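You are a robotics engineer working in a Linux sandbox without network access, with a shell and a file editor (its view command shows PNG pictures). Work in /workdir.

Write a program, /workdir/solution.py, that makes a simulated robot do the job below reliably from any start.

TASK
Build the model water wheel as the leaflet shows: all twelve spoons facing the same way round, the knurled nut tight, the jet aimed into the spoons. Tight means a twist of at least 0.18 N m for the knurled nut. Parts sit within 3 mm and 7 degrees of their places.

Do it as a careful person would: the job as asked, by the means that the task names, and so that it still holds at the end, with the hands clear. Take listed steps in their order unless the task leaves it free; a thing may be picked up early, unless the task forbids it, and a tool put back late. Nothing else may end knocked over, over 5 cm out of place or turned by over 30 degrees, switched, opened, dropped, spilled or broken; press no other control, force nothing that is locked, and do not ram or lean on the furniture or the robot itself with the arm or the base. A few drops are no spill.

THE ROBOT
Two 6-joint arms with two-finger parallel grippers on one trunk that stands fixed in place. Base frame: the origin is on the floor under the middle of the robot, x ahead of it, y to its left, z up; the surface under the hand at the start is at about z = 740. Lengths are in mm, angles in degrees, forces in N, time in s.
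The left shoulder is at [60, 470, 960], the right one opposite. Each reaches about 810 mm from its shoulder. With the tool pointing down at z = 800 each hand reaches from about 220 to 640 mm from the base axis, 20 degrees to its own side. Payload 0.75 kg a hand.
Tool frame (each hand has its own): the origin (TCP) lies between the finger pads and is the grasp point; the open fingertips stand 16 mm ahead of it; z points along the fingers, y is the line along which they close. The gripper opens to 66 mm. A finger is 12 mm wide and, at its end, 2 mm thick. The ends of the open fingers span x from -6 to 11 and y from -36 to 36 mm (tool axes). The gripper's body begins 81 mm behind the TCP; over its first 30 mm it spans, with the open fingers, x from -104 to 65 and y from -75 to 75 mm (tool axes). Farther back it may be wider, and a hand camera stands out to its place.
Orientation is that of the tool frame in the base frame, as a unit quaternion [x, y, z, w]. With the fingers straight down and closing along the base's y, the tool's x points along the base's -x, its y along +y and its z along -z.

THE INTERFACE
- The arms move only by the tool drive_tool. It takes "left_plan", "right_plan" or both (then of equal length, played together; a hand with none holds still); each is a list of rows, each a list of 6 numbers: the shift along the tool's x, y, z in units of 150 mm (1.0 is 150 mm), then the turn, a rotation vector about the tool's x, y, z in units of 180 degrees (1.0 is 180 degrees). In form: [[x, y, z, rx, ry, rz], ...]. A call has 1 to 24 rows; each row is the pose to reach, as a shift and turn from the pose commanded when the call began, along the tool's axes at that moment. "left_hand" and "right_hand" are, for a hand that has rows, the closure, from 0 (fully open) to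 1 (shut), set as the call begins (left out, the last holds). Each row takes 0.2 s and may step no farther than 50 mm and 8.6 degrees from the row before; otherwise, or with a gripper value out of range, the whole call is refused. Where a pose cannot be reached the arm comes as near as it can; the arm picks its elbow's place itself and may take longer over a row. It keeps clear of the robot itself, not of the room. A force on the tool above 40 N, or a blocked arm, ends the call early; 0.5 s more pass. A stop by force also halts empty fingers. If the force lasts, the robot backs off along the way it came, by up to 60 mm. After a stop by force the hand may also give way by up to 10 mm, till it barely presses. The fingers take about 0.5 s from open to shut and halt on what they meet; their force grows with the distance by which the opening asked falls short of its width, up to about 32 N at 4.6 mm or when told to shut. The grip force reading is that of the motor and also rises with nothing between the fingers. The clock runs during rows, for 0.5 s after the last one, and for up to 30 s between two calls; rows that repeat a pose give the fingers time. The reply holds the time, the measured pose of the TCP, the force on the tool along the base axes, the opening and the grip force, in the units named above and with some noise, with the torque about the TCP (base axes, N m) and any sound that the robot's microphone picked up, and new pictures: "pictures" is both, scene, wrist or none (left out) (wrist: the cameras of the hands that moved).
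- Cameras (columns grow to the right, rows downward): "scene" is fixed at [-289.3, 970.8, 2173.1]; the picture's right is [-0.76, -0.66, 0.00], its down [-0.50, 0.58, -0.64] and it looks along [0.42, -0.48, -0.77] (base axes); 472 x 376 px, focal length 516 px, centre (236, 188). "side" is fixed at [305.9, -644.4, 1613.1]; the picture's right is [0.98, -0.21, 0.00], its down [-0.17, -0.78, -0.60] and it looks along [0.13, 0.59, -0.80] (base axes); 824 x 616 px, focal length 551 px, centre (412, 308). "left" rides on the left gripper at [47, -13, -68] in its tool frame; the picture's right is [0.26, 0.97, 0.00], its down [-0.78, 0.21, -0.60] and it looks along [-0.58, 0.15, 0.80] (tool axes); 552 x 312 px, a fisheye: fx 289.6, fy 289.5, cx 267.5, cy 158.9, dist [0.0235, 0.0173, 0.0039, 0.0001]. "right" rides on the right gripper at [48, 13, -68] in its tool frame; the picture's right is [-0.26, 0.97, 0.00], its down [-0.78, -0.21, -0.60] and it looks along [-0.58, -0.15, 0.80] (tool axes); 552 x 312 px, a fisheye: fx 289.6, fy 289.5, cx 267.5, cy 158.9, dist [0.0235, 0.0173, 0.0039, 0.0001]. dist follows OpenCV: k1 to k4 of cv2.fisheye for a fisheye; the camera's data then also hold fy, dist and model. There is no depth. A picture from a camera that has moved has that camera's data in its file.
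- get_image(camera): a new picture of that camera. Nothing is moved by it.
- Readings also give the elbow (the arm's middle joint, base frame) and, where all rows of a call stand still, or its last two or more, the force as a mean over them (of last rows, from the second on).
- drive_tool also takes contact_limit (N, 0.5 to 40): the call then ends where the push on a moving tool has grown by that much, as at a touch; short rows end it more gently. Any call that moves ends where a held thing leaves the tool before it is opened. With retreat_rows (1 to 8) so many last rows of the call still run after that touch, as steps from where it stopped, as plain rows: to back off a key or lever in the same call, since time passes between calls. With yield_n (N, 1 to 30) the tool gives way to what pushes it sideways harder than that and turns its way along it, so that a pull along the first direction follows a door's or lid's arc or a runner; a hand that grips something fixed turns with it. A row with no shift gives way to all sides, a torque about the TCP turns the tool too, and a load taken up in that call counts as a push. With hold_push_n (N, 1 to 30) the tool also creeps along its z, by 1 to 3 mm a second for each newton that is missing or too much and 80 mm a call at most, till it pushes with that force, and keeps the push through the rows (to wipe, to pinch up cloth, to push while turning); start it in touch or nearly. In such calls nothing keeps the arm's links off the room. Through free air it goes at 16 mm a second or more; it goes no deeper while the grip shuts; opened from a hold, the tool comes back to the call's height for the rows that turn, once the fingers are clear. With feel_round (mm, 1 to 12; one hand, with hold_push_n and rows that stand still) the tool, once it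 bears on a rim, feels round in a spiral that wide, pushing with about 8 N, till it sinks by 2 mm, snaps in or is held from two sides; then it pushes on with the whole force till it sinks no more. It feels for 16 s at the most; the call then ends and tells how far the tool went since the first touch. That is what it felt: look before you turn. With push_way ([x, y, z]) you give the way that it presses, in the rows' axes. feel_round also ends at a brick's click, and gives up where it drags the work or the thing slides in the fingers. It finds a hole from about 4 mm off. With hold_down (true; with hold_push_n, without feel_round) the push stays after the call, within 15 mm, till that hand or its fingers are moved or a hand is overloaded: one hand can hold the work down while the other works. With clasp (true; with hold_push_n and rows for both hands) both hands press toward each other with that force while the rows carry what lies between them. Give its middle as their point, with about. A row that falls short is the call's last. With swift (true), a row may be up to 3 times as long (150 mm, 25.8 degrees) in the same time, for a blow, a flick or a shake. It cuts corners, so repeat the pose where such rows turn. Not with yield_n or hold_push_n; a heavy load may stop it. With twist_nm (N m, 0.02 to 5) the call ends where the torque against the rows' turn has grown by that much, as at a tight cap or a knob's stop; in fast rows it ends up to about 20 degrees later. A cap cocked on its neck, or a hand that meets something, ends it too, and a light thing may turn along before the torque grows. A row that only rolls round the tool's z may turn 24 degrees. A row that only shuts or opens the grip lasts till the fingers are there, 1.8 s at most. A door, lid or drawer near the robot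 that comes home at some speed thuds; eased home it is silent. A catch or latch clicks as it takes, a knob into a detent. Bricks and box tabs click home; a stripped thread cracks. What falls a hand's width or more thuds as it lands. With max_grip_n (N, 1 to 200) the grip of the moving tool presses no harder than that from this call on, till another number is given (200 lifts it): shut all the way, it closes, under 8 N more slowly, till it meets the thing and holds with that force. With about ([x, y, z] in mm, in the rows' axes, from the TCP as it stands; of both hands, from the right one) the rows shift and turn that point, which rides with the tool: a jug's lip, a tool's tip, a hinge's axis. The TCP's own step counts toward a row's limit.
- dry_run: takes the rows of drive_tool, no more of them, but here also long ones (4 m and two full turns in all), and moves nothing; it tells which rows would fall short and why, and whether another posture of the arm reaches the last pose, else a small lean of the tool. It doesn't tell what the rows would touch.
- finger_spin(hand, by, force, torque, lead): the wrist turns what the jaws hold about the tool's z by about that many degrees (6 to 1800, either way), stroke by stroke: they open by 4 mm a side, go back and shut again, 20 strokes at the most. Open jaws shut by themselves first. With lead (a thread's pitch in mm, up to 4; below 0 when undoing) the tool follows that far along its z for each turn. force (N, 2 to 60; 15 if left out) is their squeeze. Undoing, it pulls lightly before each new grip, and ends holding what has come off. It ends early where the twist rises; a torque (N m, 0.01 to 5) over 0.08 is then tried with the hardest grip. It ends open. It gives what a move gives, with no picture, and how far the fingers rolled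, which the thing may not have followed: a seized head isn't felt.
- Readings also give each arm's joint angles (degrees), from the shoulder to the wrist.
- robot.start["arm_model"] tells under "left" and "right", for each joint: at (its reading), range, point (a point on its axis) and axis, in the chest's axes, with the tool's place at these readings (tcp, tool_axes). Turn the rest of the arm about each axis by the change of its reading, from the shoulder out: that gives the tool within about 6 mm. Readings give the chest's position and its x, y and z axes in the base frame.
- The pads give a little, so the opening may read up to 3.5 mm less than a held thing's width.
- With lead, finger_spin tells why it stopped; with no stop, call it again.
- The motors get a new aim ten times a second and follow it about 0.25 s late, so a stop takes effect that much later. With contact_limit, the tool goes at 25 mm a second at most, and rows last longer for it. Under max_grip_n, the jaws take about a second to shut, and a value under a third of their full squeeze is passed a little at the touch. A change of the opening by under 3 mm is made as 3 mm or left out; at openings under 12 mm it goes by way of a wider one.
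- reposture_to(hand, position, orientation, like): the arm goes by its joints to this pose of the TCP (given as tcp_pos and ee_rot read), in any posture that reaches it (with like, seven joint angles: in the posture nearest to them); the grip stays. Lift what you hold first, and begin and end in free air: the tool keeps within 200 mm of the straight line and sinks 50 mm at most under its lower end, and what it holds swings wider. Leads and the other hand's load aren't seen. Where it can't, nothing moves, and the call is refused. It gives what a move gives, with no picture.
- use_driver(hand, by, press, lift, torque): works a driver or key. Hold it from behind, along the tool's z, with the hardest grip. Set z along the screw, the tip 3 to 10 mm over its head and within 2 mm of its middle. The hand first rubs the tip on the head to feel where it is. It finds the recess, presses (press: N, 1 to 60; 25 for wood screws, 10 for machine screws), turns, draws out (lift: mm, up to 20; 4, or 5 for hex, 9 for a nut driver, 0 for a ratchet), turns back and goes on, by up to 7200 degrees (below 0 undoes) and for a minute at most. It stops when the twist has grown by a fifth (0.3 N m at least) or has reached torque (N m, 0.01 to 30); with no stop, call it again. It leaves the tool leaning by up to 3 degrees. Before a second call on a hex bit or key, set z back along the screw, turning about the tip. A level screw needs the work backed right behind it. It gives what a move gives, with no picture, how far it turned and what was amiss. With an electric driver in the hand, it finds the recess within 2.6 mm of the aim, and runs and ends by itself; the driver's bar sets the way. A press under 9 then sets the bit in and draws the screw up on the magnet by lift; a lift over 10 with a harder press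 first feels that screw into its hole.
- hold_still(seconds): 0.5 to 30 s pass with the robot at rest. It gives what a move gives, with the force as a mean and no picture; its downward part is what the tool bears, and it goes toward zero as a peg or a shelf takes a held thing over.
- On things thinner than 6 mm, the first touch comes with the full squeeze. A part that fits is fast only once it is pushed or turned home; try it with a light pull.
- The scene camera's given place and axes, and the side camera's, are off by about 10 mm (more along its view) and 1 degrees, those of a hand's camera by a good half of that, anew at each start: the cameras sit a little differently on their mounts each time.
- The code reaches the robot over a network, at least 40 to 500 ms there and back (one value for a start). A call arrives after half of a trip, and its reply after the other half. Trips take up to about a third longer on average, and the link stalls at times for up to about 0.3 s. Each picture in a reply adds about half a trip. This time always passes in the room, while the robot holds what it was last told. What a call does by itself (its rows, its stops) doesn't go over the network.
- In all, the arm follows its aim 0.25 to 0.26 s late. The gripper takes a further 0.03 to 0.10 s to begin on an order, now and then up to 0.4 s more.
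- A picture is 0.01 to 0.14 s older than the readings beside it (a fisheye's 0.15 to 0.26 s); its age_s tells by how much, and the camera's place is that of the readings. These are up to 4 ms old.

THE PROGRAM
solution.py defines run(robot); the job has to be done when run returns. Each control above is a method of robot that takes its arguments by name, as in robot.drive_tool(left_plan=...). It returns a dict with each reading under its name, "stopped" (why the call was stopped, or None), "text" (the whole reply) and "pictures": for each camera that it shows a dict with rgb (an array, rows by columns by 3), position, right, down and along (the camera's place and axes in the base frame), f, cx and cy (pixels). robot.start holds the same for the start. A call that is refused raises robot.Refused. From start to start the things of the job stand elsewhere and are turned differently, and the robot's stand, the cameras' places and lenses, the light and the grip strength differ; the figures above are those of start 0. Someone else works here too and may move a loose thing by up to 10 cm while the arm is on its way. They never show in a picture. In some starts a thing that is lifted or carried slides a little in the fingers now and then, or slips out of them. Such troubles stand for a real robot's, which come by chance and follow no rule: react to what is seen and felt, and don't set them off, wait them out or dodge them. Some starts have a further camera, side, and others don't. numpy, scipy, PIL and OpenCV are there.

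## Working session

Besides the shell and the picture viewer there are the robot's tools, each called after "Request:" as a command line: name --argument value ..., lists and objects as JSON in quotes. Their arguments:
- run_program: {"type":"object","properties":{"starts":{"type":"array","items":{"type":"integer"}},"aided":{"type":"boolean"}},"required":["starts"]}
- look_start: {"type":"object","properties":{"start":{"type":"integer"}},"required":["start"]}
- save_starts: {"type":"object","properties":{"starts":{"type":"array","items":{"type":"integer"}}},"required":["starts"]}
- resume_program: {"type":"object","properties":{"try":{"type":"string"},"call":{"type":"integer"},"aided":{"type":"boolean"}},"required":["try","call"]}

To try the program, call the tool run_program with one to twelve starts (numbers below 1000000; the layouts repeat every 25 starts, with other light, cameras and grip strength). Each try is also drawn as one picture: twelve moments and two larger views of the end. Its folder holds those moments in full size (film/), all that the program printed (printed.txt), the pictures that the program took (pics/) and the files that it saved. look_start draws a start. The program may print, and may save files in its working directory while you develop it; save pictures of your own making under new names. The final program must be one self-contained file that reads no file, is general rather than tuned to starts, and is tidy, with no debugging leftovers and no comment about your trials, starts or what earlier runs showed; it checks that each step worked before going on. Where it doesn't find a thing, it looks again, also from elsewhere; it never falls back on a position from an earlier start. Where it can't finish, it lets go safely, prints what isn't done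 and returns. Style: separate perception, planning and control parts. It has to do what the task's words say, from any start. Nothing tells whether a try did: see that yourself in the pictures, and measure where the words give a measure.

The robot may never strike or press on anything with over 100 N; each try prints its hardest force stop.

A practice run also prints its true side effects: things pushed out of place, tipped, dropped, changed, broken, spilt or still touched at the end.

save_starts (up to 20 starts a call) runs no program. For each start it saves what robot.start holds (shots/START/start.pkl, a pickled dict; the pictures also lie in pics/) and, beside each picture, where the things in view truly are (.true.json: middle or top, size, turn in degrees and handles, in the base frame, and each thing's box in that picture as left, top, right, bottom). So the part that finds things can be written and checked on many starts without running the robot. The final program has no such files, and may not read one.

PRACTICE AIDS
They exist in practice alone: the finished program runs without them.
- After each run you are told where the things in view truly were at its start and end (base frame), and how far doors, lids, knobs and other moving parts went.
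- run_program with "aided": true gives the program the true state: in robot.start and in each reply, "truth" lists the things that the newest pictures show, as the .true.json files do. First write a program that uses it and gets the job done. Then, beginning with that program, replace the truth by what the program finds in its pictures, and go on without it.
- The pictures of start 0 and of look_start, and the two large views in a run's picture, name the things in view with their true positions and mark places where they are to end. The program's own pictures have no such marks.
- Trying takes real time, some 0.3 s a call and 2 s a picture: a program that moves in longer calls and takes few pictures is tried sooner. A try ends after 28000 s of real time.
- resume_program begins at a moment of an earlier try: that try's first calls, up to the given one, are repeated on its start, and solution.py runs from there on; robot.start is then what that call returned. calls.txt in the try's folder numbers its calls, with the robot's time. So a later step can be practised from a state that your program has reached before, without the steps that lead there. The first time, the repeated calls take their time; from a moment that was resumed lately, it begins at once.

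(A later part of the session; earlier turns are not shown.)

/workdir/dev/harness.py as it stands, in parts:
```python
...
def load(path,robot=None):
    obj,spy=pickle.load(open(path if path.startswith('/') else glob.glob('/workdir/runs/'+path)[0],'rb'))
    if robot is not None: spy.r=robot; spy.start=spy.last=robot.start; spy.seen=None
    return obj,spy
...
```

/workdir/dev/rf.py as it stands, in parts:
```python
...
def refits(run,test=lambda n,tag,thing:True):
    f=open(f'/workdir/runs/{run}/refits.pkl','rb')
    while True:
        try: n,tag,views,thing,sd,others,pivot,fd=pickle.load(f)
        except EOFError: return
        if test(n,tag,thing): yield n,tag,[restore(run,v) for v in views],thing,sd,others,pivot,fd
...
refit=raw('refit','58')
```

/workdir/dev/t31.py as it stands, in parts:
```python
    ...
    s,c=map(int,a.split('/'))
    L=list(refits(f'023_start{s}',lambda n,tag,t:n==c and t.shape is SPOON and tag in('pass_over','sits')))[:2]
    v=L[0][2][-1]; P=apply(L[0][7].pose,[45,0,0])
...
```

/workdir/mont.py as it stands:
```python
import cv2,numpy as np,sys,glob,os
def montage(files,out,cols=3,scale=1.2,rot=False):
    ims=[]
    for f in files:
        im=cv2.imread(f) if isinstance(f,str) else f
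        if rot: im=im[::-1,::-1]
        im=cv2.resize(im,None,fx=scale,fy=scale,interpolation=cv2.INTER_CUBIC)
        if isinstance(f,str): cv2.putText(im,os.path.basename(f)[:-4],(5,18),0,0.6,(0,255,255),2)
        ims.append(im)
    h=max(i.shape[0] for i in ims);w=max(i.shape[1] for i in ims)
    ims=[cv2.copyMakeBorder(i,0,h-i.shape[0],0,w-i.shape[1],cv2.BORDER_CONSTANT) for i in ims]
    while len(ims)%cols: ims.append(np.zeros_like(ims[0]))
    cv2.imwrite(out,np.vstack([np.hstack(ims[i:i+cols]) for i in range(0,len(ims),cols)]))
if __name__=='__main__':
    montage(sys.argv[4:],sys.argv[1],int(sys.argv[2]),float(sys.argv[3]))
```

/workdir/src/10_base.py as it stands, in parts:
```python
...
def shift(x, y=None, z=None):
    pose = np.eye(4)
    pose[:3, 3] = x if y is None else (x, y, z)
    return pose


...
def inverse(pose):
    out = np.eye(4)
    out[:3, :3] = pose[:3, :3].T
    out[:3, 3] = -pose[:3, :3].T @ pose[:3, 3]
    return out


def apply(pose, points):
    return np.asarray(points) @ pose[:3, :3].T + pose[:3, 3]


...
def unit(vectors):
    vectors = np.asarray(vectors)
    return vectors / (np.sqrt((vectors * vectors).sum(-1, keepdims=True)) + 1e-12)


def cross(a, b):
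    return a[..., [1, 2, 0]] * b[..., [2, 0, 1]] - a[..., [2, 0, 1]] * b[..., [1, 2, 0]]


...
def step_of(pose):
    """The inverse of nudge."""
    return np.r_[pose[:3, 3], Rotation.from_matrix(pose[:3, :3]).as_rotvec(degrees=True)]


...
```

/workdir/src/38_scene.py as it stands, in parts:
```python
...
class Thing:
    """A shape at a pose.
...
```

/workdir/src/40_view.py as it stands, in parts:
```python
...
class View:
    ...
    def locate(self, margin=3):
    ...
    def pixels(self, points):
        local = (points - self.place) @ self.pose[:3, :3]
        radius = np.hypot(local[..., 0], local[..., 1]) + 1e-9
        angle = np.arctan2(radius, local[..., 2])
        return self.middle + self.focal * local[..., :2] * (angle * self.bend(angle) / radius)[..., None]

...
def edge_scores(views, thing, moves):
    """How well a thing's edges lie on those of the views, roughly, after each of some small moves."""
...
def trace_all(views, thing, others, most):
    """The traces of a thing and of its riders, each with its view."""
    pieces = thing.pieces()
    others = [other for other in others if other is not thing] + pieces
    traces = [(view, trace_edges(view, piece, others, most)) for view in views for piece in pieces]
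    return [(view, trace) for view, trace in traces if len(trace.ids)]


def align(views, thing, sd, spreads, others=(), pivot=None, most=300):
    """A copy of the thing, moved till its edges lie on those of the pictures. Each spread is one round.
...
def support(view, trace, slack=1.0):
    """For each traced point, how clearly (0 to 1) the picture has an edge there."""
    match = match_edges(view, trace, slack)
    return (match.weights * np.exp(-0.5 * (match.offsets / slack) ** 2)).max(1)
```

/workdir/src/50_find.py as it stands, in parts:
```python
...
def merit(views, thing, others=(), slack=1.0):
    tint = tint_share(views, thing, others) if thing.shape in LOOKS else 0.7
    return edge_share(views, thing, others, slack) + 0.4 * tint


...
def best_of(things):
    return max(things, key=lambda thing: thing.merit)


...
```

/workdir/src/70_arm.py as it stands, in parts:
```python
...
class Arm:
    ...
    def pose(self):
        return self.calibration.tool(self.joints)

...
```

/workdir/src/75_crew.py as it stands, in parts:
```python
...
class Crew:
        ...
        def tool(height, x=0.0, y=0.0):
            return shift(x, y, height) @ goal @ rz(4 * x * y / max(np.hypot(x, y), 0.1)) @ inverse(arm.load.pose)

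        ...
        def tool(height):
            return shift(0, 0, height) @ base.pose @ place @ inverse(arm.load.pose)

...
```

View /workdir/v/a.png

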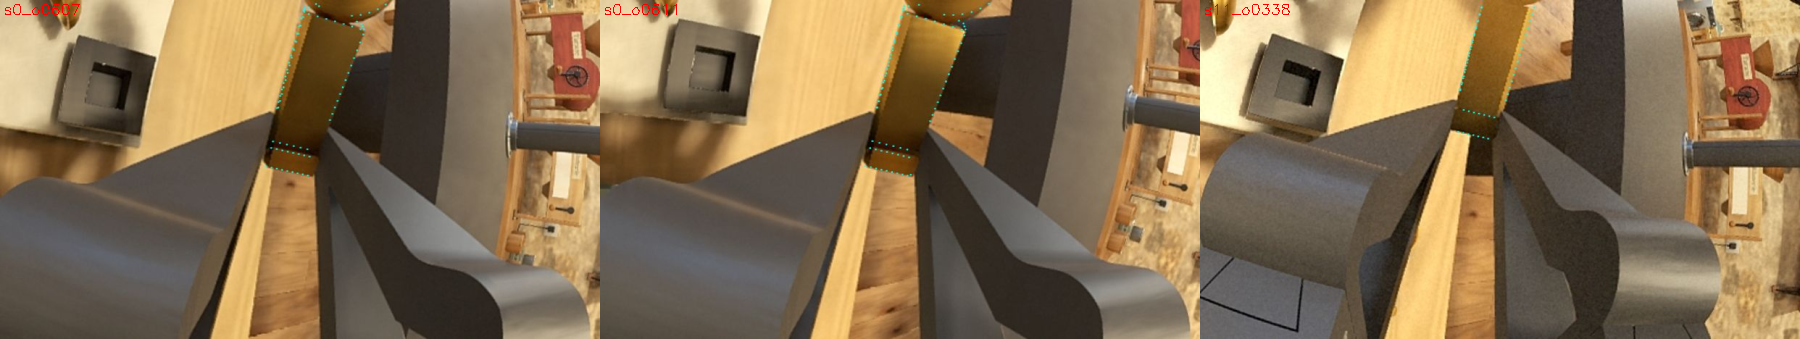

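```bash
cd /workdir; cat > dev/t34.py <<'E'
from rf import *
def offered(views,part,tool):
    pinch=tool@shift(PINCH-2*UP); v=views[-1]; sight=unit(part.centre-v.place); a=unit(np.cross(sight,part.pose[:3,0])); b=np.cross(a,sight)
    moves=np.array([shift(a*i+b*j)@pinch@ry(t)@inverse(pinch) for i in np.arange(-6,7,1.5) for j in (-5,0,5) for t in range(-30,31,2)])
    sc=edge_scores(views,part,moves); out=[]
    for k in np.argsort(-sc)[:8]:
        f=align(views,part.at(moves[k]@part.pose),OFFERED_SD,NARROW,()); f.merit=merit(views,f,(),1.5); out.append(f)
    return best_of(out)
def desc(pose,tool):
    p=inverse(tool)@pose; x=p[:3,0]; return np.r_[np.degrees(np.arctan2(x[2],x[0])),apply(p,[20,0,0])[[0,2]]]
for s in map(int,sys.argv[1:]):
    held=[]; seen=set(); after=False
    for n,tag,views,thing,sd,others,pivot,f in refits(f'023_start{s}',lambda n,tag,t:t.shape is SPOON):
        if tag=='loose': held=[]; after=False
        if tag=='held' and not after:
            if not held: first=desc(thing.pose,views[0].tool); side=views[0].calibration.side; gap=views[0].gap
            held.append((desc(f.pose,views[0].tool),f.merit))
        if tag=='pass_over' and held and not after:
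            after=True; tool=views[0].blinds[0].pose
            g=best_of([offered(views,thing.at(thing.pose@r),tool) for r in (rx(0),rx(180))]); d=desc(g.pose,tool)
            def rel(x): r=x-first; r[0]=(r[0]+180)%360-180; return r
            print(s,n,f'gap {gap:.0f} plan',first.round(0),'fits',' '.join(f'{rel(h)[0]:.0f}/{rel(h)[1]:.0f}' for h,m in held),'| taker',rel(d).round(1),f'{g.merit:.2f}')
E
export OMP_NUM_THREADS=1 OPENBLAS_NUM_THREADS=1;  python3 dev/t34.py 0 1 3 5 7 >v/a.txt &  python3 dev/t34.py 8 11 16 20 22 > v/b.txt; wait; cat v/a.txt v/b.txt | sed -E 's/  +/ /g; s/\[ /[/g; s/\. / /g; s/\.\]/]/g' 
```

```text
0 138 gap 14 plan [-0 10 13] fits 4/0 -1/1 | taker [0 0.3 -0.2] 1.04
0 212 gap 14 plan [0 20 13] fits -4/0 -1/-1 | taker [-3.8 -0.7 -1.5] 1.05
0 260 gap 14 plan [0 10 15] fits 1/-0 -4/1 | taker [-1.7 -0 0.5] 1.01
0 331 gap 14 plan [15 9 14] fits -3/0 -1/-0 | taker [-3.6 -1 2.3] 0.95
0 385 gap 14 plan [-0 4 15] fits -2/1 -2/1 | taker [-0.7 -0.4 -0.2] 1.00
0 421 gap 14 plan [0 10 15] fits 3/1 -4/3 | taker [-2.6 1.7 -0.9] 1.01
0 476 gap 14 plan [15 14 17] fits -2/-0 -7/1 | taker [-3 -0.5 -0.9] 1.02
0 569 gap 14 plan [0 10 15] fits -4/2 -4/2 | taker [-1.2 1.1 -0.9] 1.06
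0 613 gap 14 plan [0 15 15] fits 0/0 -7/1 -9/2 -10/2 | taker [0.5 2 -0.7] 0.99
0 655 gap 14 plan [-165 -12 11] fits 2/-2 2/-2 | taker [0.6 -1 -0.8] 1.08
1 242 gap 14 plan [-0 10 15] fits 5/0 -3/0 | taker [2.5 -0.2 -0.6] 1.01
1 281 gap 14 plan [180 21 15] fits 0/2 -1/2 | taker [9.7 0.2 1.1] 1.01
1 334 gap 14 plan [-0 4 15] fits -3/2 3/-1 | taker [4.7 0.7 1.3] 1.04
1 424 gap 14 plan [-165 15 18] fits -0/1 3/-0 | taker [17.9 -1.2 4.6] 1.09
1 511 gap 14 plan [30 17 23] fits 1/1 1/1 | taker [1.2 0.6 -0.3] 1.08
1 572 gap 14 plan [0 20 15] fits 0/-0 -3/1 | taker [1 -0.4 3.8] 1.02
3 308 gap 14 plan [-180 -12 13] fits 0/1 0/2 | taker [1.4 0.4 1.4] 1.09
3 342 gap 14 plan [-0 15 15] fits -6/2 -4/0 | taker [-0.2 -0.1 0.7] 1.02
3 379 gap 14 plan [0 15 15] fits 1/1 1/1 | taker [-3.2 0.3 -1 ] 1.01
3 431 gap 14 plan [-180 -2 15] fits 2/1 2/1 | taker [2.3 0.2 1.2] 1.07
3 548 gap 14 plan [0 10 15] fits 6/1 -3/2 | taker [0.4 0.5 -0.3] 1.05
3 586 gap 14 plan [-165 20 19] fits 2/-2 4/-2 | taker [23.1 -6.1 6.7] 1.14
5 238 gap 14 plan [-0 15 15] fits -4/1 -4/-1 | taker [-0.5 -1.1 -0.7] 0.97
5 275 gap 14 plan [0 15 13] fits 3/-0 -3/2 | taker [0.1 0.4 -0.1] 1.10
5 314 gap 14 plan [-0 15 15] fits -1/0 -3/1 | taker [0.9 0.7 -1.2] 1.08
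5 354 gap 14 plan [-0 15 15] fits -2/1 -2/0 | taker [-0.6 0.5 0.4] 1.02
5 410 gap 14 plan [180 -12 15] fits -0/-0 -0/0 | taker [-0.4 -0.6 -1.1] 0.94
5 460 gap 14 plan [-0 15 15] fits 3/1 2/-0 | taker [-1.6 0.9 -2.1] 1.02
5 501 gap 16 plan [15 9 16] fits 33/3 8/-2 8/-2 5/-2 | taker [-1.8 0.9 0.9] 1.00
5 572 gap 14 plan [0 15 15] fits -5/2 -4/2 | taker [-1.1 1.6 0.3] 1.03
7 249 gap 14 plan [0 10 15] fits 4/2 1/0 | taker [4.9 -0.3 1 ] 1.12
7 348 gap 15 plan [180 -7 15] fits 1/0 1/1 | taker [1.2 -0.8 -1.5] 1.04
7 384 gap 14 plan [15 9 16] fits 1/1 -1/-0 | taker [-2.6 -0.5 0.3] 0.98
7 438 gap 15 plan [-15 19 11] fits -3/0 -2/0 | taker [-0.8 -0.7 0.8] 0.96
7 506 gap 14 plan [180 4 15] fits 2/-1 3/-1 | taker [-13.8 0.2 2.7] 0.97
7 630 gap 15 plan [180 -7 15] fits 1/-1 -1/1 | taker [-2.2 -0.5 -0.7] 1.08
8 475 gap 5 plan [-165 15 16] fits -2/-0 -0/-0 -3/0 -5/0 -5/0 -7/1 -14/-0 -15/-0 | taker [-15.9 0.7 -3.7] 1.07
8 545 gap 15 plan [0 15 15] fits -1/-0 1/-1 | taker [1.5 1.3 -0.6] 1.05
8 600 gap 15 plan [0 15 13] fits -4/2 -7/3 | taker [-0.2 -0.7 3.7] 1.04
8 671 gap 15 plan [0 15 15] fits 1/1 2/-0 | taker [-0.6 1.2 -1.1] 1.10
11 256 gap 14 plan [-0 10 15] fits 5/1 0/-1 | taker [0.1 -0.4 -1.3] 1.05
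11 295 gap 14 plan [0 15 15] fits 5/-1 -3/1 | taker [1.6 0.3 1.3] 1.05
11 336 gap 14 plan [15 19 19] fits 0/-1 -6/2 -8/3 -8/3 | taker [-1.1 -1 -0.3] 0.98
11 394 gap 14 plan [-0 10 15] fits 0/2 4/-1 | taker [5 -1.1 1.4] 1.05
11 438 gap 14 plan [-0 10 15] fits 1/0 1/-1 | taker [-1.8 1 -3 ] 1.06
11 496 gap 14 plan [-0 20 15] fits 3/-1 3/-1 | taker [1 -1.9 -2.3] 1.04
11 595 gap 14 plan [-15 -13 17] fits -1/1 -1/1 | taker [-5.6 -0 0.6] 1.01
11 648 gap 14 plan [-15 9 13] fits 1/-1 -3/2 | taker [-1.6 2 -0.9] 0.93
11 769 gap 14 plan [-0 15 13] fits -2/0 -0/-0 | taker [-3.6 -0.7 0.6] 1.03
16 234 gap 14 plan [-0 15 15] fits 5/-0 -5/1 -5/2 -4/2 | taker [2.1 -1 -1.5] 1.05
16 288 gap 14 plan [0 15 15] fits 4/-1 -5/1 -7/2 -5/2 | taker [0.2 -1.6 -3.2] 1.01
16 326 gap 14 plan [-0 15 15] fits 3/-0 -3/1 -4/1 -3/1 | taker [3.1 -2 -4.5] 1.05
16 362 gap 14 plan [-0 10 15] fits 3/-0 2/0 | taker [-2.4 0 -2.3] 0.94
16 451 gap 14 plan [-0 15 15] fits 1/0 -4/1 -5/2 -5/2 | taker [0.5 -1.5 -4.4] 1.05
16 513 gap 14 plan [0 15 15] fits -20/4 -17/3 | taker [0.2 2.4 -0.3] 0.88
16 577 gap 14 plan [0 20 15] fits 1/-2 -4/-0 | taker [-0.6 -2.9 0.4] 1.05
16 626 gap 14 plan [-30 -11 23] fits -1/0 1/1 | taker [29.2 -0.4 -10.1] 0.89
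16 715 gap 14 plan [0 15 13] fits 2/-1 -6/2 -7/2 -7/2 | taker [-1.2 -1.6 -2.9] 1.04
16 777 gap 14 plan [180 -7 15] fits 0/-1 2/-1 | taker [0.7 -0.4 1 ] 1.08
20 181 gap 14 plan [0 15 15] fits 2/1 0/0 | taker [-2.9 0.8 -1.8] 1.06
20 272 gap 14 plan [0 10 15] fits -5/1 -6/2 | taker [-1.8 -1.3 1.7] 1.00
20 335 gap 14 plan [-0 -13 15] fits 1/-1 1/-1 | taker [-20.8 1.9 6.2] 0.84
20 388 gap 14 plan [-0 20 15] fits -2/-0 1/-0 | taker [1.5 0.4 -0.1] 1.08
20 425 gap 14 plan [0 15 15] fits -8/3 -9/3 | taker [3.2 1.4 -0.6] 1.08
20 469 gap 14 plan [0 20 15] fits 2/-0 2/-0 | taker [0 1.4 -1.7] 1.09
20 522 gap 14 plan [-0 15 15] fits 2/-0 2/-0 | taker [-1.9 -0.2 -0.4] 1.00
20 558 gap 14 plan [30 -2 12] fits -0/1 1/1 | taker [1.3 2.8 -0.2] 1.02
22 220 gap 11 plan [150 -10 25] fits -0/1 -0/1 | taker [-0.7 2.2 0.6] 1.11
22 263 gap 11 plan [150 -10 25] fits -42/11 -7/2 -6/2 -6/3 | taker [-1.1 2.2 -0.1] 1.06
22 299 gap 14 plan [0 15 15] fits 5/0 -1/-2 | taker [-1.9 0.3 -3 ] 0.95
22 334 gap 14 plan [0 15 15] fits -1/1 3/1 | taker [9.9 -3 4.4] 0.90
22 371 gap 14 plan [-180 -12 13] fits 0/1 1/1 | taker [0.7 1 -1 ] 1.00
22 409 gap 14 plan [165 -7 15] fits -1/1 -1/1 | taker [-0.2 -0.1 1.6] 1.01
22 468 gap 14 plan [30 13 18] fits -0/-1 -1/-1 | taker [0.6 1.1 -0.9] 1.10
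22 504 gap 14 plan [0 10 15] fits -3/2 -4/0 | taker [-0.9 0.8 1.2] 1.03
22 601 gap 14 plan [165 -2 14] fits -1/-0 -1/0 | taker [-0.1 -1.5 2.8] 1.01
```

```bash
cd /workdir; cat > dev/t35.py <<'E'
from rf import *
FIRM=np.array([1.0,0.3,1.0,2,1.2,1.5])
R=[]
for s in map(int,sys.argv[1:]):
    plan=None; lasttag=None
    for n,tag,views,thing,sd,others,pivot,f in refits(f'023_start{s}',lambda n,tag,t:tag in('held','loose','pass_over')):
        v=views[0]
        if tag!='held':
            if tag=='loose': plan=None
            continue
        if plan is None or plan[0]!=v.calibration.side or plan[2] is not thing.shape: plan=(v.calibration.side,inverse(v.tool)@thing.pose,thing.shape)
        t=thing.at(v.tool@plan[1]); v.locate()
        a=refit(views,t,FIRM,others,(),pivot)
        slid=[pivot@shift(x,0,z)@ry(angle)@inverse(pivot)@t.pose for x,z,angle in itertools.product((-6,0,6),(-4,0,4),range(-60,61,12))]
        b=refit(views,t,HELD_SD,others,slid,pivot)
        d=lambda g:step_of(inverse(pivot)@g.pose@inverse(t.pose)@pivot)
        R.append((s,n,thing.shape.name,a.merit,b.merit,d(a),d(b)))
pickle.dump(R,open(f'v/held{sys.argv[1]}.pkl','wb'))
E
export OMP_NUM_THREADS=1 OPENBLAS_NUM_THREADS=1;  python3 dev/t35.py 0 1 3 5 7 &  python3 dev/t35.py 8 11 16 20 22; wait; python3 - <<'E'
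import pickle,numpy as np
np.set_printoptions(suppress=True,precision=1,linewidth=200)
R=pickle.load(open('v/held0.pkl','rb'))+pickle.load(open('v/held8.pkl','rb'))
for name in sorted({r[2] for r in R}):
    Q=[r for r in R if r[2]==name]; A=np.array([r[5] for r in Q]); B=np.array([r[6] for r in Q]); m=np.array([r[3:5] for r in Q])
    print(name,len(Q),'firm rms',np.sqrt((A**2).mean(0)),'free',np.sqrt(np.median(B**2,0))*1.48,'m pct',np.percentile(m[:,0],[2,10,50]).round(2).tolist())
    for r in Q:
        if r[4]-r[3]>0.07 or r[3]<0.65: print('   ',r[0],r[1],f'{r[3]:.2f} {r[4]:.2f}',r[5],r[6])
E
```

```text
cover 30 firm rms [0.5 0.1 0.4 0.3 0.2 0.1] free [0.6 0.1 0.4 0.4 0.4 0. ] m pct [1.07, 1.09, 1.12]
hub 35 firm rms [0.8 0.1 1.3 1.  0.4 2. ] free [0.4 0.  0.9 0.4 0.2 0.5] m pct [0.72, 0.95, 0.99]
nozzle 55 firm rms [0.7 0.1 0.8 0.6 0.8 0.6] free [0.7 0.1 1.2 0.8 1.4 0.7] m pct [0.83, 0.86, 0.98]
    22 907 0.89 0.97 [ 0.3  0.1 -0.9 -1.1  1.1 -0.7] [ 1.1 -0.  -4.3 -0.5  2.5 -0.1]
    22 909 0.89 0.97 [ 0.3  0.1 -0.9 -1.1  1.1 -0.7] [ 1.1 -0.  -4.3 -0.5  2.5 -0.1]
nut 32 firm rms [1.3 0.1 1.4 0.8 0.6 0.2] free [1.2 0.1 1.2 1.4 2.2 0.1] m pct [0.89, 0.91, 0.95]
pulley 30 firm rms [1.1 0.1 0.7 0.4 0.4 0.5] free [1.1 0.2 0.9 0.6 0.6 0.6] m pct [0.72, 0.76, 0.9]
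spoon 665 firm rms [0.7 0.2 0.6 0.8 0.4 0.7] free [0.8 0.1 1.5 1.2 2.7 0.7] m pct [0.68, 0.78, 0.92]
    0 567 0.82 0.89 [ 0.8 -0.1 -0.5 -0.   0.2 -0.3] [ 1.6 -0.1 -2.  -1.   3.1 -1.1]
    1 276 0.79 0.95 [ 0.6  0.4 -1.3  0.1 -1.5  1.4] [ 1.5 -0.3 -7.3  0.8 -0.1 -1. ]
    1 332 0.84 0.94 [ 0.3 -0.1  0.4 -0.   0.2 -1.1] [-1.2 -0.3  3.3  0.1 -2.6 -0.1]
    1 399 0.92 1.01 [-0.4  0.4 -0.5 -0.7  0.8 -1.1] [ 0.1  0.4 -1.5 -1.5  4.6 -1.6]
    3 124 0.70 0.82 [-1.8  0.1 -0.9 -0.6  0.4  0.1] [-0.8 -0.2 -4.5 -3.3  4.9 -1.1]
    3 153 0.69 0.83 [-0.2 -0.  -0.2 -0.4  0.3  0.2] [ 0.5 -0.  -1.2 -3.4  6.  -0.9]
    3 154 0.65 0.79 [-0.2  0.1 -0.2 -1.   0.2  0.1] [ 0.5  0.  -2.5 -3.8  4.4 -1.4]
    3 155 0.71 0.84 [-0.2  0.1 -0.3 -1.3  0.3  0.2] [ 0.5  0.  -2.2 -3.9  4.9 -1.1]
    3 166 0.67 0.88 [-0.3  0.1 -0.4 -0.8  0.2  0.3] [ 0.6 -0.  -2.5 -3.6  5.4 -1.2]
    3 167 0.66 0.80 [-0.3  0.1 -0.1 -0.4  0.2  0.4] [ 0.3 -0.1 -1.  -2.5  5.8 -0.6]
    3 168 0.67 0.81 [-0.2  0.1 -0.1 -0.   0.2  0.7] [ 0.4 -0.1 -0.7 -2.1  5.9 -0.4]
    3 270 0.73 0.83 [-0.7 -0.1 -0.1 -0.6  0.4 -0.2] [-0.2 -0.  -1.4 -3.6  4.4 -1.2]
    3 271 0.74 0.83 [-0.6  0.1 -0.1 -2.1  0.4 -0.3] [-0.2 -0.  -0.9 -3.7  4.3 -1.1]
    3 283 0.68 0.79 [-0.6  0.  -0.5 -0.4  0.4  0.4] [ 0.1 -0.1 -1.8 -2.1  5.6 -0.7]
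    3 284 0.68 0.84 [-0.5 -0.  -0.2 -0.4  0.4  0.9] [ 0.1 -0.  -2.1 -3.7  5.3 -0.8]
    3 285 0.72 0.87 [-0.6  0.2 -0.5 -0.3  0.2  0.5] [ 0.1 -0.  -1.7 -3.4  5.7 -0.8]
    3 338 0.74 0.84 [ 1.  -0.   0.6 -0.9 -0.1  0.3] [ 1.8 -0.1 -0.7 -1.7  5.7 -0. ]
    3 599 0.95 1.08 [ 0.2  0.1  0.1 -0.1 -0.1  0.7] [ 1.4  0.1 -1.8 -0.4  5.5  0.7]
    3 626 0.73 0.82 [ 0.1  0.  -0.2 -1.   0.3  0.1] [ 0.7 -0.  -1.7 -3.2  4.6 -1. ]
    3 627 0.75 0.82 [ 0.2  0.   0.  -0.6  0.3  0.2] [ 0.6 -0.  -1.4 -2.4  3.6 -0.8]
    5 133 0.86 0.95 [-0.1 -0.1 -0.3  0.4  0.4 -0.4] [ 0.3 -0.2 -0.4  1.2  3.7 -0.8]
    5 330 0.73 0.81 [-0.3 -0.  -0.8  0.6  0.4 -0. ] [ 0.4 -0.1 -0.   1.1  7.3  1.1]
    5 509 0.28 0.34 [ 0.3  0.1  0.2 -0.4  0.1  0.7] [ -4.8  -0.4   6.6   3.8 -12.7  -1.1]
    5 511 0.28 0.35 [ 0.5  0.   0.1 -0.4  0.   0.6] [ -0.8  -0.2   7.3   2.1 -25.1  -0.8]
    5 513 0.29 0.47 [-0.2 -0.1  0.   0.7 -0.2 -1.3] [ -5.5  -0.    0.7   2.5 -56.9  -1.5]
    5 528 0.73 0.81 [ 0.6 -0.2 -1.   0.3  0.5 -0.7] [ 1.5 -0.1 -2.6  0.8  4.9  0.4]
    5 529 0.72 0.81 [ 0.6 -0.2 -1.1  0.4  0.3 -0.7] [ 1.6 -0.  -2.7  0.8  5.7  0.6]
    5 568 0.90 0.99 [ 1.1  0.   0.9  0.4 -0.2 -0. ] [ 2.   0.1 -0.4 -1.4  4.5  0. ]
    5 638 0.87 1.01 [ 0.5  0.4 -1.3  0.1  0.1  0.5] [ 1.7  0.1 -4.5 -0.5  3.1 -0. ]
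    5 640 0.83 1.05 [ 0.1  0.5 -1.2  0.7 -0.1  0.3] [ 2.   0.1 -4.6  0.3  4.3 -0.4]
    5 642 0.83 1.05 [ 0.1  0.5 -1.2  0.7 -0.1  0.3] [ 2.   0.1 -4.6  0.3  4.3 -0.4]
    5 643 0.84 1.04 [ 0.5  0.5 -1.2  1.1  0.1  0.2] [ 1.9  0.1 -4.4  0.9  4.1 -0.3]
    5 644 0.78 1.05 [ 0.2  0.3 -0.7 -0.   0.5  2.3] [ 2.   0.1 -4.7  1.   4.3 -0.3]
    7 433 0.78 0.86 [ 0.3  0.   0.5  0.1  0.4 -0.3] [ 0.5 -0.1  1.1  3.3  3.5  0.4]
    7 436 0.71 0.78 [0.2 0.  0.7 0.9 0.7 0.9] [0.4 0.  1.3 3.1 2.5 0.2]
    7 450 0.82 0.90 [ 0.5 -0.1  0.4  1.   0.8  0.5] [ 1.1 -0.  -0.6  1.3  3.9  0.7]
    7 459 0.72 0.82 [ 0.4 -0.   0.9  1.1  0.5  0.5] [ 0.7 -0.1  0.9  1.5  3.3  0.7]
    7 460 0.70 0.79 [ 0.6 -0.1  0.9  1.   0.6  0.4] [ 1.  -0.  -0.2  1.3  4.8  0.6]
    7 461 0.71 0.78 [ 0.1  0.1 -0.3  1.   0.2  0.1] [ 1.7 -0.1  1.2  0.9 11.4  0.9]
    7 469 0.73 0.84 [ 0.1  0.  -0.2  1.2  0.2 -0.1] [ 0.2 -0.   1.7  0.3  4.2  0.3]
    7 470 0.71 0.81 [-0.1  0.1 -0.3  1.1  0.2 -0.1] [ 0.5 -0.   0.6  0.8  6.1  0.4]
    7 471 0.69 0.83 [-0.   0.2 -0.2  0.5  0.3 -0.1] [0.1 0.  1.7 0.1 4.5 0.3]
    7 544 0.98 1.07 [-0.9  0.  -0.3  1.3  0.3  0.3] [-0.9 -0.1  0.9  1.2  2.7  0.5]
    7 545 0.93 1.04 [-0.9  0.  -0.4  1.3  0.3  0.3] [-0.8 -0.1  0.8  1.2  2.9  0.5]
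    7 546 0.95 1.04 [-0.9  0.  -0.3  1.3  0.4  0.2] [-0.9 -0.1  0.8  1.1  2.9  0.5]
    7 554 0.96 1.04 [-0.9 -0.   0.1  1.3  0.7  0.4] [-1.  -0.1  1.2  1.2  2.8  0.5]
    7 555 0.86 0.99 [-0.1 -0.   0.3  1.1  0.5  0.2] [-1.  -0.1  0.7  1.1  3.2  0.4]
    7 556 0.91 0.99 [-1.1  0.  -0.2  1.4  0.5  0.3] [-1.3 -0.1  1.4  1.   2.7  0.5]
    8 380 0.65 1.03 [-0.2 -0.   0.1  0.2 -0.1  0.4] [-0.3  0.1 -1.8  0.1 20.9  0.1]
    8 460 0.75 0.86 [-0.7  0.  -0.3 -0.6  0.2  0.7] [-0.1 -0.1 -1.2 -1.2  5.3  0.1]
    8 470 0.60 0.91 [-0.5  0.1 -0.4 -0.8  0.1  1.8] [-0.4  0.  -1.8 -0.7 14.5  0.4]
    8 473 0.64 0.91 [-0.4  0.2 -0.9  0.6  0.4  2. ] [-0.3  0.1 -1.3  0.  15.4  0.3]
    8 487 0.89 1.03 [ 0.6 -0.1  0.9  0.7 -0.4 -0.6] [ 2.4  0.2 -1.7  0.5  1.4  1.3]
    8 489 0.85 0.94 [ 0.4 -0.1  0.7 -0.3 -0.1 -0.5] [-0.6 -0.2  2.2 -0.7 -1.7 -0.8]
    8 566 0.89 1.00 [-0.1  0.1  0.2  0.   0.6 -0.8] [ 0.4  0.   0.  -0.1  4.8 -0.4]
    8 567 0.88 1.01 [ 0.   0.1  0.  -0.2  0.6 -1. ] [ 0.5  0.  -0.3  0.   5.4 -0.4]
    8 596 0.72 0.92 [ 0.5 -0.1  0.1 -0.2 -0.1 -0.5] [ 2.4  0.2 -3.   1.8  4.2  1. ]
    11 346 1.03 1.11 [-0.2 -0.2  0.3  0.  -0.2 -0.3] [-1.1 -0.2  1.9 -0.2 -1.1  0.2]
    11 392 0.81 0.91 [-0.7 -0.3  0.6 -0.7 -0.1 -0.3] [-1.3 -0.4  1.8 -2.5 -3.7  0.1]
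    11 397 0.83 0.93 [-0.2 -0.1  0.   0.2 -0.2 -1.2] [-0.4 -0.2  0.7  0.5 -6.4 -1.1]
    11 686 0.95 1.02 [-0.4 -0.  -0.5 -0.4 -1.  -0.9] [ 0.4 -0.1  0.3 -0.3 -3.5 -1.1]
    16 256 0.93 1.02 [-0.4 -0.1  0.4  0.2 -0.4 -0.8] [ 1.6 -0.  -3.1 -0.1  2.9 -0. ]
    16 286 0.90 0.98 [-0.5 -0.2  0.2  0.1 -0.2 -1.2] [ 1.4 -0.1 -3.  -0.4  4.4 -0.4]
    16 320 0.88 0.96 [-2.  -0.2 -0.6 -0.4 -0.2 -0.7] [ 1.  -0.1 -5.5 -0.9  2.6 -0.3]
    16 322 0.91 1.01 [-1.8 -0.2 -0.8 -0.2 -0.3 -0.9] [ 1.  -0.  -5.6 -0.6  1.4 -0.6]
    16 324 0.88 1.01 [-0.2 -0.2 -0.4 -0.1 -0.3 -0.8] [ 1.  -0.1 -5.7 -0.4  2.  -0.4]
    16 339 0.75 0.85 [ 0.1 -0.1 -0.7  0.4  0.5 -0.3] [ 0.4  0.1 -2.7  0.9  4.1  0.9]
    16 340 0.76 0.85 [ 0.1 -0.1 -0.6 -0.1  0.5 -0.1] [ 0.4  0.1 -2.7  0.6  4.1  0.9]
    16 442 0.87 0.95 [ 0.3 -0.1 -0.2 -0.3  0.4  0.5] [ 0.2 -0.1 -3.5 -0.2 -0.9 -0. ]
    16 516 0.87 0.94 [-0.2 -0.1  0.2 -0.6 -0.2 -0.1] [ 0.8 -0.  -1.6 -0.8  4.6  0.2]
    16 573 0.67 0.77 [-0.7 -0.  -0.2  0.3  0.   0.1] [-2.2 -0.1  2.3  0.6 -1.   0.2]
    16 575 1.05 1.12 [-0.6  0.  -0.5  0.2  0.3  0.8] [-0.1 -0.1 -0.9  0.9  3.7  0.9]
    16 624 0.59 0.61 [ 0.2 -0.1  0.3 -0.7  0.9 -0.6] [ 1.  -0.1 -3.6  0.8 -1.1  1. ]
    16 655 0.85 0.94 [ 0.   0.1 -0.1 -0.4  0.2 -0.9] [-0.5  0.2  2.4 -0.1  3.3 -0.7]
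    16 674 0.86 1.00 [ 0.4 -0.  -0.4 -0.2  0.2 -0. ] [ 0.   0.1  1.3 -0.6  6.3 -0.9]
    16 675 0.90 0.99 [ 0.4  0.  -0.2 -0.5  0.3 -0.4] [ 0.   0.   1.3 -0.3  5.6 -0.3]
    16 735 0.84 0.92 [-0.6 -0.1 -0.9 -0.1  0.7 -0.6] [-0.3  0.  -2.7  0.1  3.9  0.5]
    16 737 0.88 0.95 [-0.6 -0.1 -0.9 -0.2  0.6 -0.8] [-0.3  0.  -2.6 -0.1  3.1  0.2]
    20 195 0.81 0.88 [ 0.8 -0.1 -0.1  1.3  0.2 -0.7] [ 1.4 -0.1 -0.7  2.1  3.5  0. ]
    20 270 0.83 0.92 [ 0.1 -0.2  0.1  0.2  1.4  0.1] [ 1.1 -0.2 -1.5 -0.3  5.2 -0.6]
    20 402 0.74 0.84 [ 0.4 -0.  -0.2  1.   0.2 -0.3] [ 0.8 -0.4 -0.   3.8  4.2  0.8]
    20 421 0.77 0.87 [ 0.2 -0.3 -0.6 -0.1 -0.1 -0.8] [ 3.  -0.3 -4.9 -0.1  7.8 -0.7]
    22 260 0.86 0.98 [ 0.5  0.1  0.2 -0.7  0.4  0.1] [ 1.6  0.  -1.5 -0.4  4.8 -0. ]
    22 481 0.73 0.81 [ 0.7 -0.2 -1.5  0.2  0.2 -0. ] [ 1.2 -0.  -2.9  0.3  2.7  0.4]
    22 482 0.78 0.87 [ 0.7 -0.2 -1.4  0.   0.3  0. ] [ 1.3  0.  -2.9 -0.1  3.2  0.5]
washer 32 firm rms [1.3 0.1 0.8 0.5 0.5 0.1] free [1.3 0.1 1.2 0.7 2.4 0. ] m pct [0.83, 0.89, 0.99]
    22 76 0.89 1.10 [-2.3  0.2  0.7  0.1  1.3  0. ] [-2.9 -0.   3.6  0.2  5.6 -0. ]
    22 78 0.89 1.10 [-2.3  0.2  0.7  0.1  1.3  0. ] [-2.9 -0.   3.6  0.2  5.6 -0. ]
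    22 79 0.84 1.09 [-2.1  0.1  0.4 -0.8  0.9  0. ] [-3.2  0.   4.   0.7  5.5 -0. ]
    22 80 0.82 1.10 [-2.1  0.1  0.4 -0.6  1.   0. ] [-3.2  0.   4.   0.6  5.6 -0. ]
```

```bash
cd /workdir; cat > dev/t33.py <<'E'
from rf import *
import lib
def evid(views,thing,others):
    tot=np.zeros(2)
    for view,tr in trace_all(views,thing,others,None):
        _,some=np.unique((tr.pixels//4).astype(int)@[1000,1],return_index=True)
        tot+=support(view,tr,1.2)[some].sum(),len(some)
    return tot
def hullev(views,thing,others):
    tot=np.zeros(2)
    for view,tr in trace_all(views,thing,others,None):
        hull=cv2.convexHull(view.pixels(apply(thing.pose,thing.shape.points)).astype(np.float32))
        keep=np.flatnonzero([cv2.pointPolygonTest(hull,tuple(map(float,p)),True)<1 for p in tr.pixels])
        _,some=np.unique((tr.pixels[keep]//4).astype(int)@[1000,1],return_index=True)
        tot+=support(view,tr,1.2)[keep[some]].sum(),len(some)
    return tot
def offered(views,part,tool):
    pinch=tool@shift(PINCH-2*UP); v=views[-1]; sight=unit(part.centre-v.place); a=unit(np.cross(sight,part.pose[:3,0])); b=np.cross(a,sight)
    G=[(i,j,t) for i in np.arange(-6,7,1.5) for j in (-4,0,4) for t in range(-24,25,2)]
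    moves=np.array([shift(a*i+b*j)@pinch@ry(t)@inverse(pinch) for i,j,t in G])
    sc=edge_scores(views,part,moves); out=[]
    for k in np.argsort(-sc)[:8]:
        f=align(views,part.at(moves[k]@part.pose),OFFERED_SD,NARROW,()); f.merit=merit(views,f,(),1.5)-0.002*abs(G[k][2]); out.append(f)
    return best_of(out+[refit(views,part,OFFERED_SD,())])
R=[]
for s in map(int,sys.argv[1:]):
    L=list(refits(f'023_start{s}',lambda n,tag,t:t.shape is SPOON and tag in('pass_over','sits'))); k=0
    while k<len(L)-1:
        a,b=L[k],L[k+1]
        if a[0]!=b[0] or abs(a[3].pose[:3,1]@b[3].pose[:3,1]+1)>0.01: k+=1; continue
        k+=2; n,tag,views,thing,sd,others,pivot,f=a; row=[]
        for t in (thing,b[3]):
            g=offered(views,t,views[0].blinds[0].pose) if tag=='pass_over' else refit(views,t,sd,others)
            B=Thing(BOWL,g.pose); row.append((g.merit,*evid(views,B,others),*hullev(views,B,others)))
        R.append((s,n,tag,len(views),a[7].merit-b[7].merit,np.array(row)))
pickle.dump(R,open(f'v/face{sys.argv[1]}.pkl','wb'))
E
export OMP_NUM_THREADS=1 OPENBLAS_NUM_THREADS=1;  python3 dev/t33.py 0 1 3 5 7 &  python3 dev/t33.py 8 11 16 20 22; wait; cat > dev/t33b.py <<'E'
import pickle,numpy as np
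np.set_printoptions(suppress=True,precision=2,linewidth=200)
R=pickle.load(open('v/face0.pkl','rb'))+pickle.load(open('v/face8.pkl','rb'))
for tag,t in(('pass_over',lambda k:True),('sits',lambda k:k==1),('sits',lambda k:k>1)):
    Q=[r for r in R if r[2]==tag and t(r[3])]; X=np.array([r[5] for r in Q]); d=X[:,0]-X[:,1]
    for name,v in [('merit',d[:,0])]+[(f'all{c}',d[:,1]-c*d[:,2]) for c in (.3,.4,.5)]+[(f'hull{c}',d[:,3]-c*d[:,4]) for c in (.3,.45)]:
        print(tag,len(Q),name,np.percentile(abs(v)/np.median(abs(v)),[3,10,25]),f'med {np.median(abs(v)):.2f} neg {(v<0).sum()}')
    for r,e in zip(Q,d):
        if 40*e[0]+e[3]-.4*e[4]<7: print('  ',r[0],r[1],r[3],'m',r[5][:,0],f'all {e[1]-.4*e[2]:.1f} hull {e[3]-.4*e[4]:.1f} n {r[5][0,4]:.0f}')
E
python3 dev/t33b.py
```

```text
pass_over 107 merit [0.04 0.17 0.7 ] med 0.16 neg 18
pass_over 107 all0.3 [0.   0.13 0.55] med 10.99 neg 21
pass_over 107 all0.4 [0.01 0.1  0.63] med 11.19 neg 19
pass_over 107 all0.5 [0.   0.15 0.66] med 11.23 neg 19
pass_over 107 hull0.3 [0.   0.11 0.55] med 9.86 neg 20
pass_over 107 hull0.45 [0.01 0.11 0.52] med 10.14 neg 18
   0 217 1 m [0.84 0.94] all -11.8 hull -11.8 n 31
   1 281 1 m [1.   0.97] all -1.0 hull -0.5 n 9
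   1 424 1 m [1.09 1.09] all -2.2 hull -2.2 n 5
   1 427 1 m [1.1  1.11] all 0.6 hull 0.8 n 9
   1 445 1 m [0.83 0.99] all -7.7 hull -7.7 n 33
   3 586 1 m [1.15 1.15] all 0.0 hull 0.0 n 0
   3 608 1 m [0.78 0.88] all -12.8 hull -13.1 n 32
   3 613 1 m [0.92 0.94] all 5.3 hull 4.9 n 34
   5 501 1 m [0.98 0.97] all 0.5 hull 0.6 n 30
   5 506 1 m [0.91 0.76] all -0.4 hull 0.5 n 21
   7 249 1 m [1.   1.11] all -14.1 hull -8.2 n 30
   7 438 1 m [0.96 0.84] all 1.2 hull 0.5 n 30
   7 506 1 m [0.95 0.95] all 0.0 hull 0.0 n 0
   7 630 1 m [0.93 1.08] all -9.6 hull -7.0 n 34
   8 475 1 m [1.07 1.06] all 0.0 hull 0.0 n 0
   11 340 1 m [0.93 0.97] all -11.5 hull -4.6 n 31
   11 349 1 m [0.94 0.97] all -12.4 hull -5.7 n 33
   11 394 1 m [0.98 1.05] all -4.1 hull -4.1 n 31
   11 595 1 m [1.01 1.02] all -2.8 hull -3.5 n 9
   11 648 1 m [0.8  0.93] all -8.8 hull -8.3 n 28
   16 243 1 m [0.91 1.09] all -4.8 hull -5.8 n 34
   16 248 1 m [1.03 0.99] all 3.0 hull 2.9 n 33
   16 253 1 m [0.86 1.02] all -8.2 hull -8.0 n 30
   16 513 1 m [0.66 0.82] all -6.9 hull -6.9 n 28
   16 518 1 m [0.52 0.6 ] all -2.7 hull -2.3 n 26
   16 525 1 m [0.45 0.57] all -0.5 hull -0.8 n 31
   16 626 1 m [1.   1.01] all 0.0 hull 0.0 n 0
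   20 335 1 m [0.88 0.84] all -0.6 hull -0.6 n 6
sits 111 merit [0.09 0.44 0.69] med 0.18 neg 4
sits 111 all0.3 [0.09 0.45 0.73] med 15.56 neg 2
sits 111 all0.4 [0.08 0.46 0.73] med 15.57 neg 2
sits 111 all0.5 [0.07 0.38 0.73] med 15.56 neg 4
sits 111 hull0.3 [0.08 0.34 0.68] med 14.63 neg 2
sits 111 hull0.45 [0.06 0.32 0.67] med 15.26 neg 3
   5 141 1 m [0.93 0.85] all 1.1 hull -0.1 n 36
   7 119 1 m [1.   1.01] all 0.5 hull 0.5 n 11
   7 136 1 m [0.87 0.82] all 1.4 hull 2.0 n 10
   7 176 1 m [1.05 1.03] all 1.0 hull 1.0 n 11
   7 196 1 m [0.67 0.87] all -7.7 hull -4.8 n 11
   7 234 1 m [1.02 1.03] all 2.3 hull 2.3 n 10
   7 313 1 m [1.01 1.01] all 0.3 hull 1.0 n 14
   7 333 1 m [0.99 0.96] all 1.5 hull 1.3 n 12
   8 356 1 m [0.86 0.77] all 2.7 hull 1.3 n 38
   16 399 1 m [0.79 0.89] all -9.8 hull -8.9 n 17
   16 595 1 m [0.92 0.91] all 2.7 hull 2.7 n 13
sits 99 merit [0.36 0.57 0.78] med 0.11 neg 1
sits 99 all0.3 [0.19 0.43 0.7 ] med 19.49 neg 1
sits 99 all0.4 [0.19 0.45 0.75] med 19.36 neg 1
sits 99 all0.5 [0.2  0.45 0.78] med 19.44 neg 1
sits 99 hull0.3 [0.27 0.5  0.75] med 17.72 neg 1
sits 99 hull0.45 [0.21 0.49 0.74] med 17.91 neg 1
   3 640 4 m [0.97 0.93] all 1.3 hull 2.2 n 45
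   3 640 4 m [0.92 0.89] all 2.9 hull 3.2 n 27
   5 657 4 m [0.96 0.92] all 2.1 hull 4.2 n 39
   11 794 4 m [0.95 0.88] all 3.8 hull 3.4 n 39
   16 402 2 m [0.82 0.97] all -25.1 hull -22.8 n 62
```

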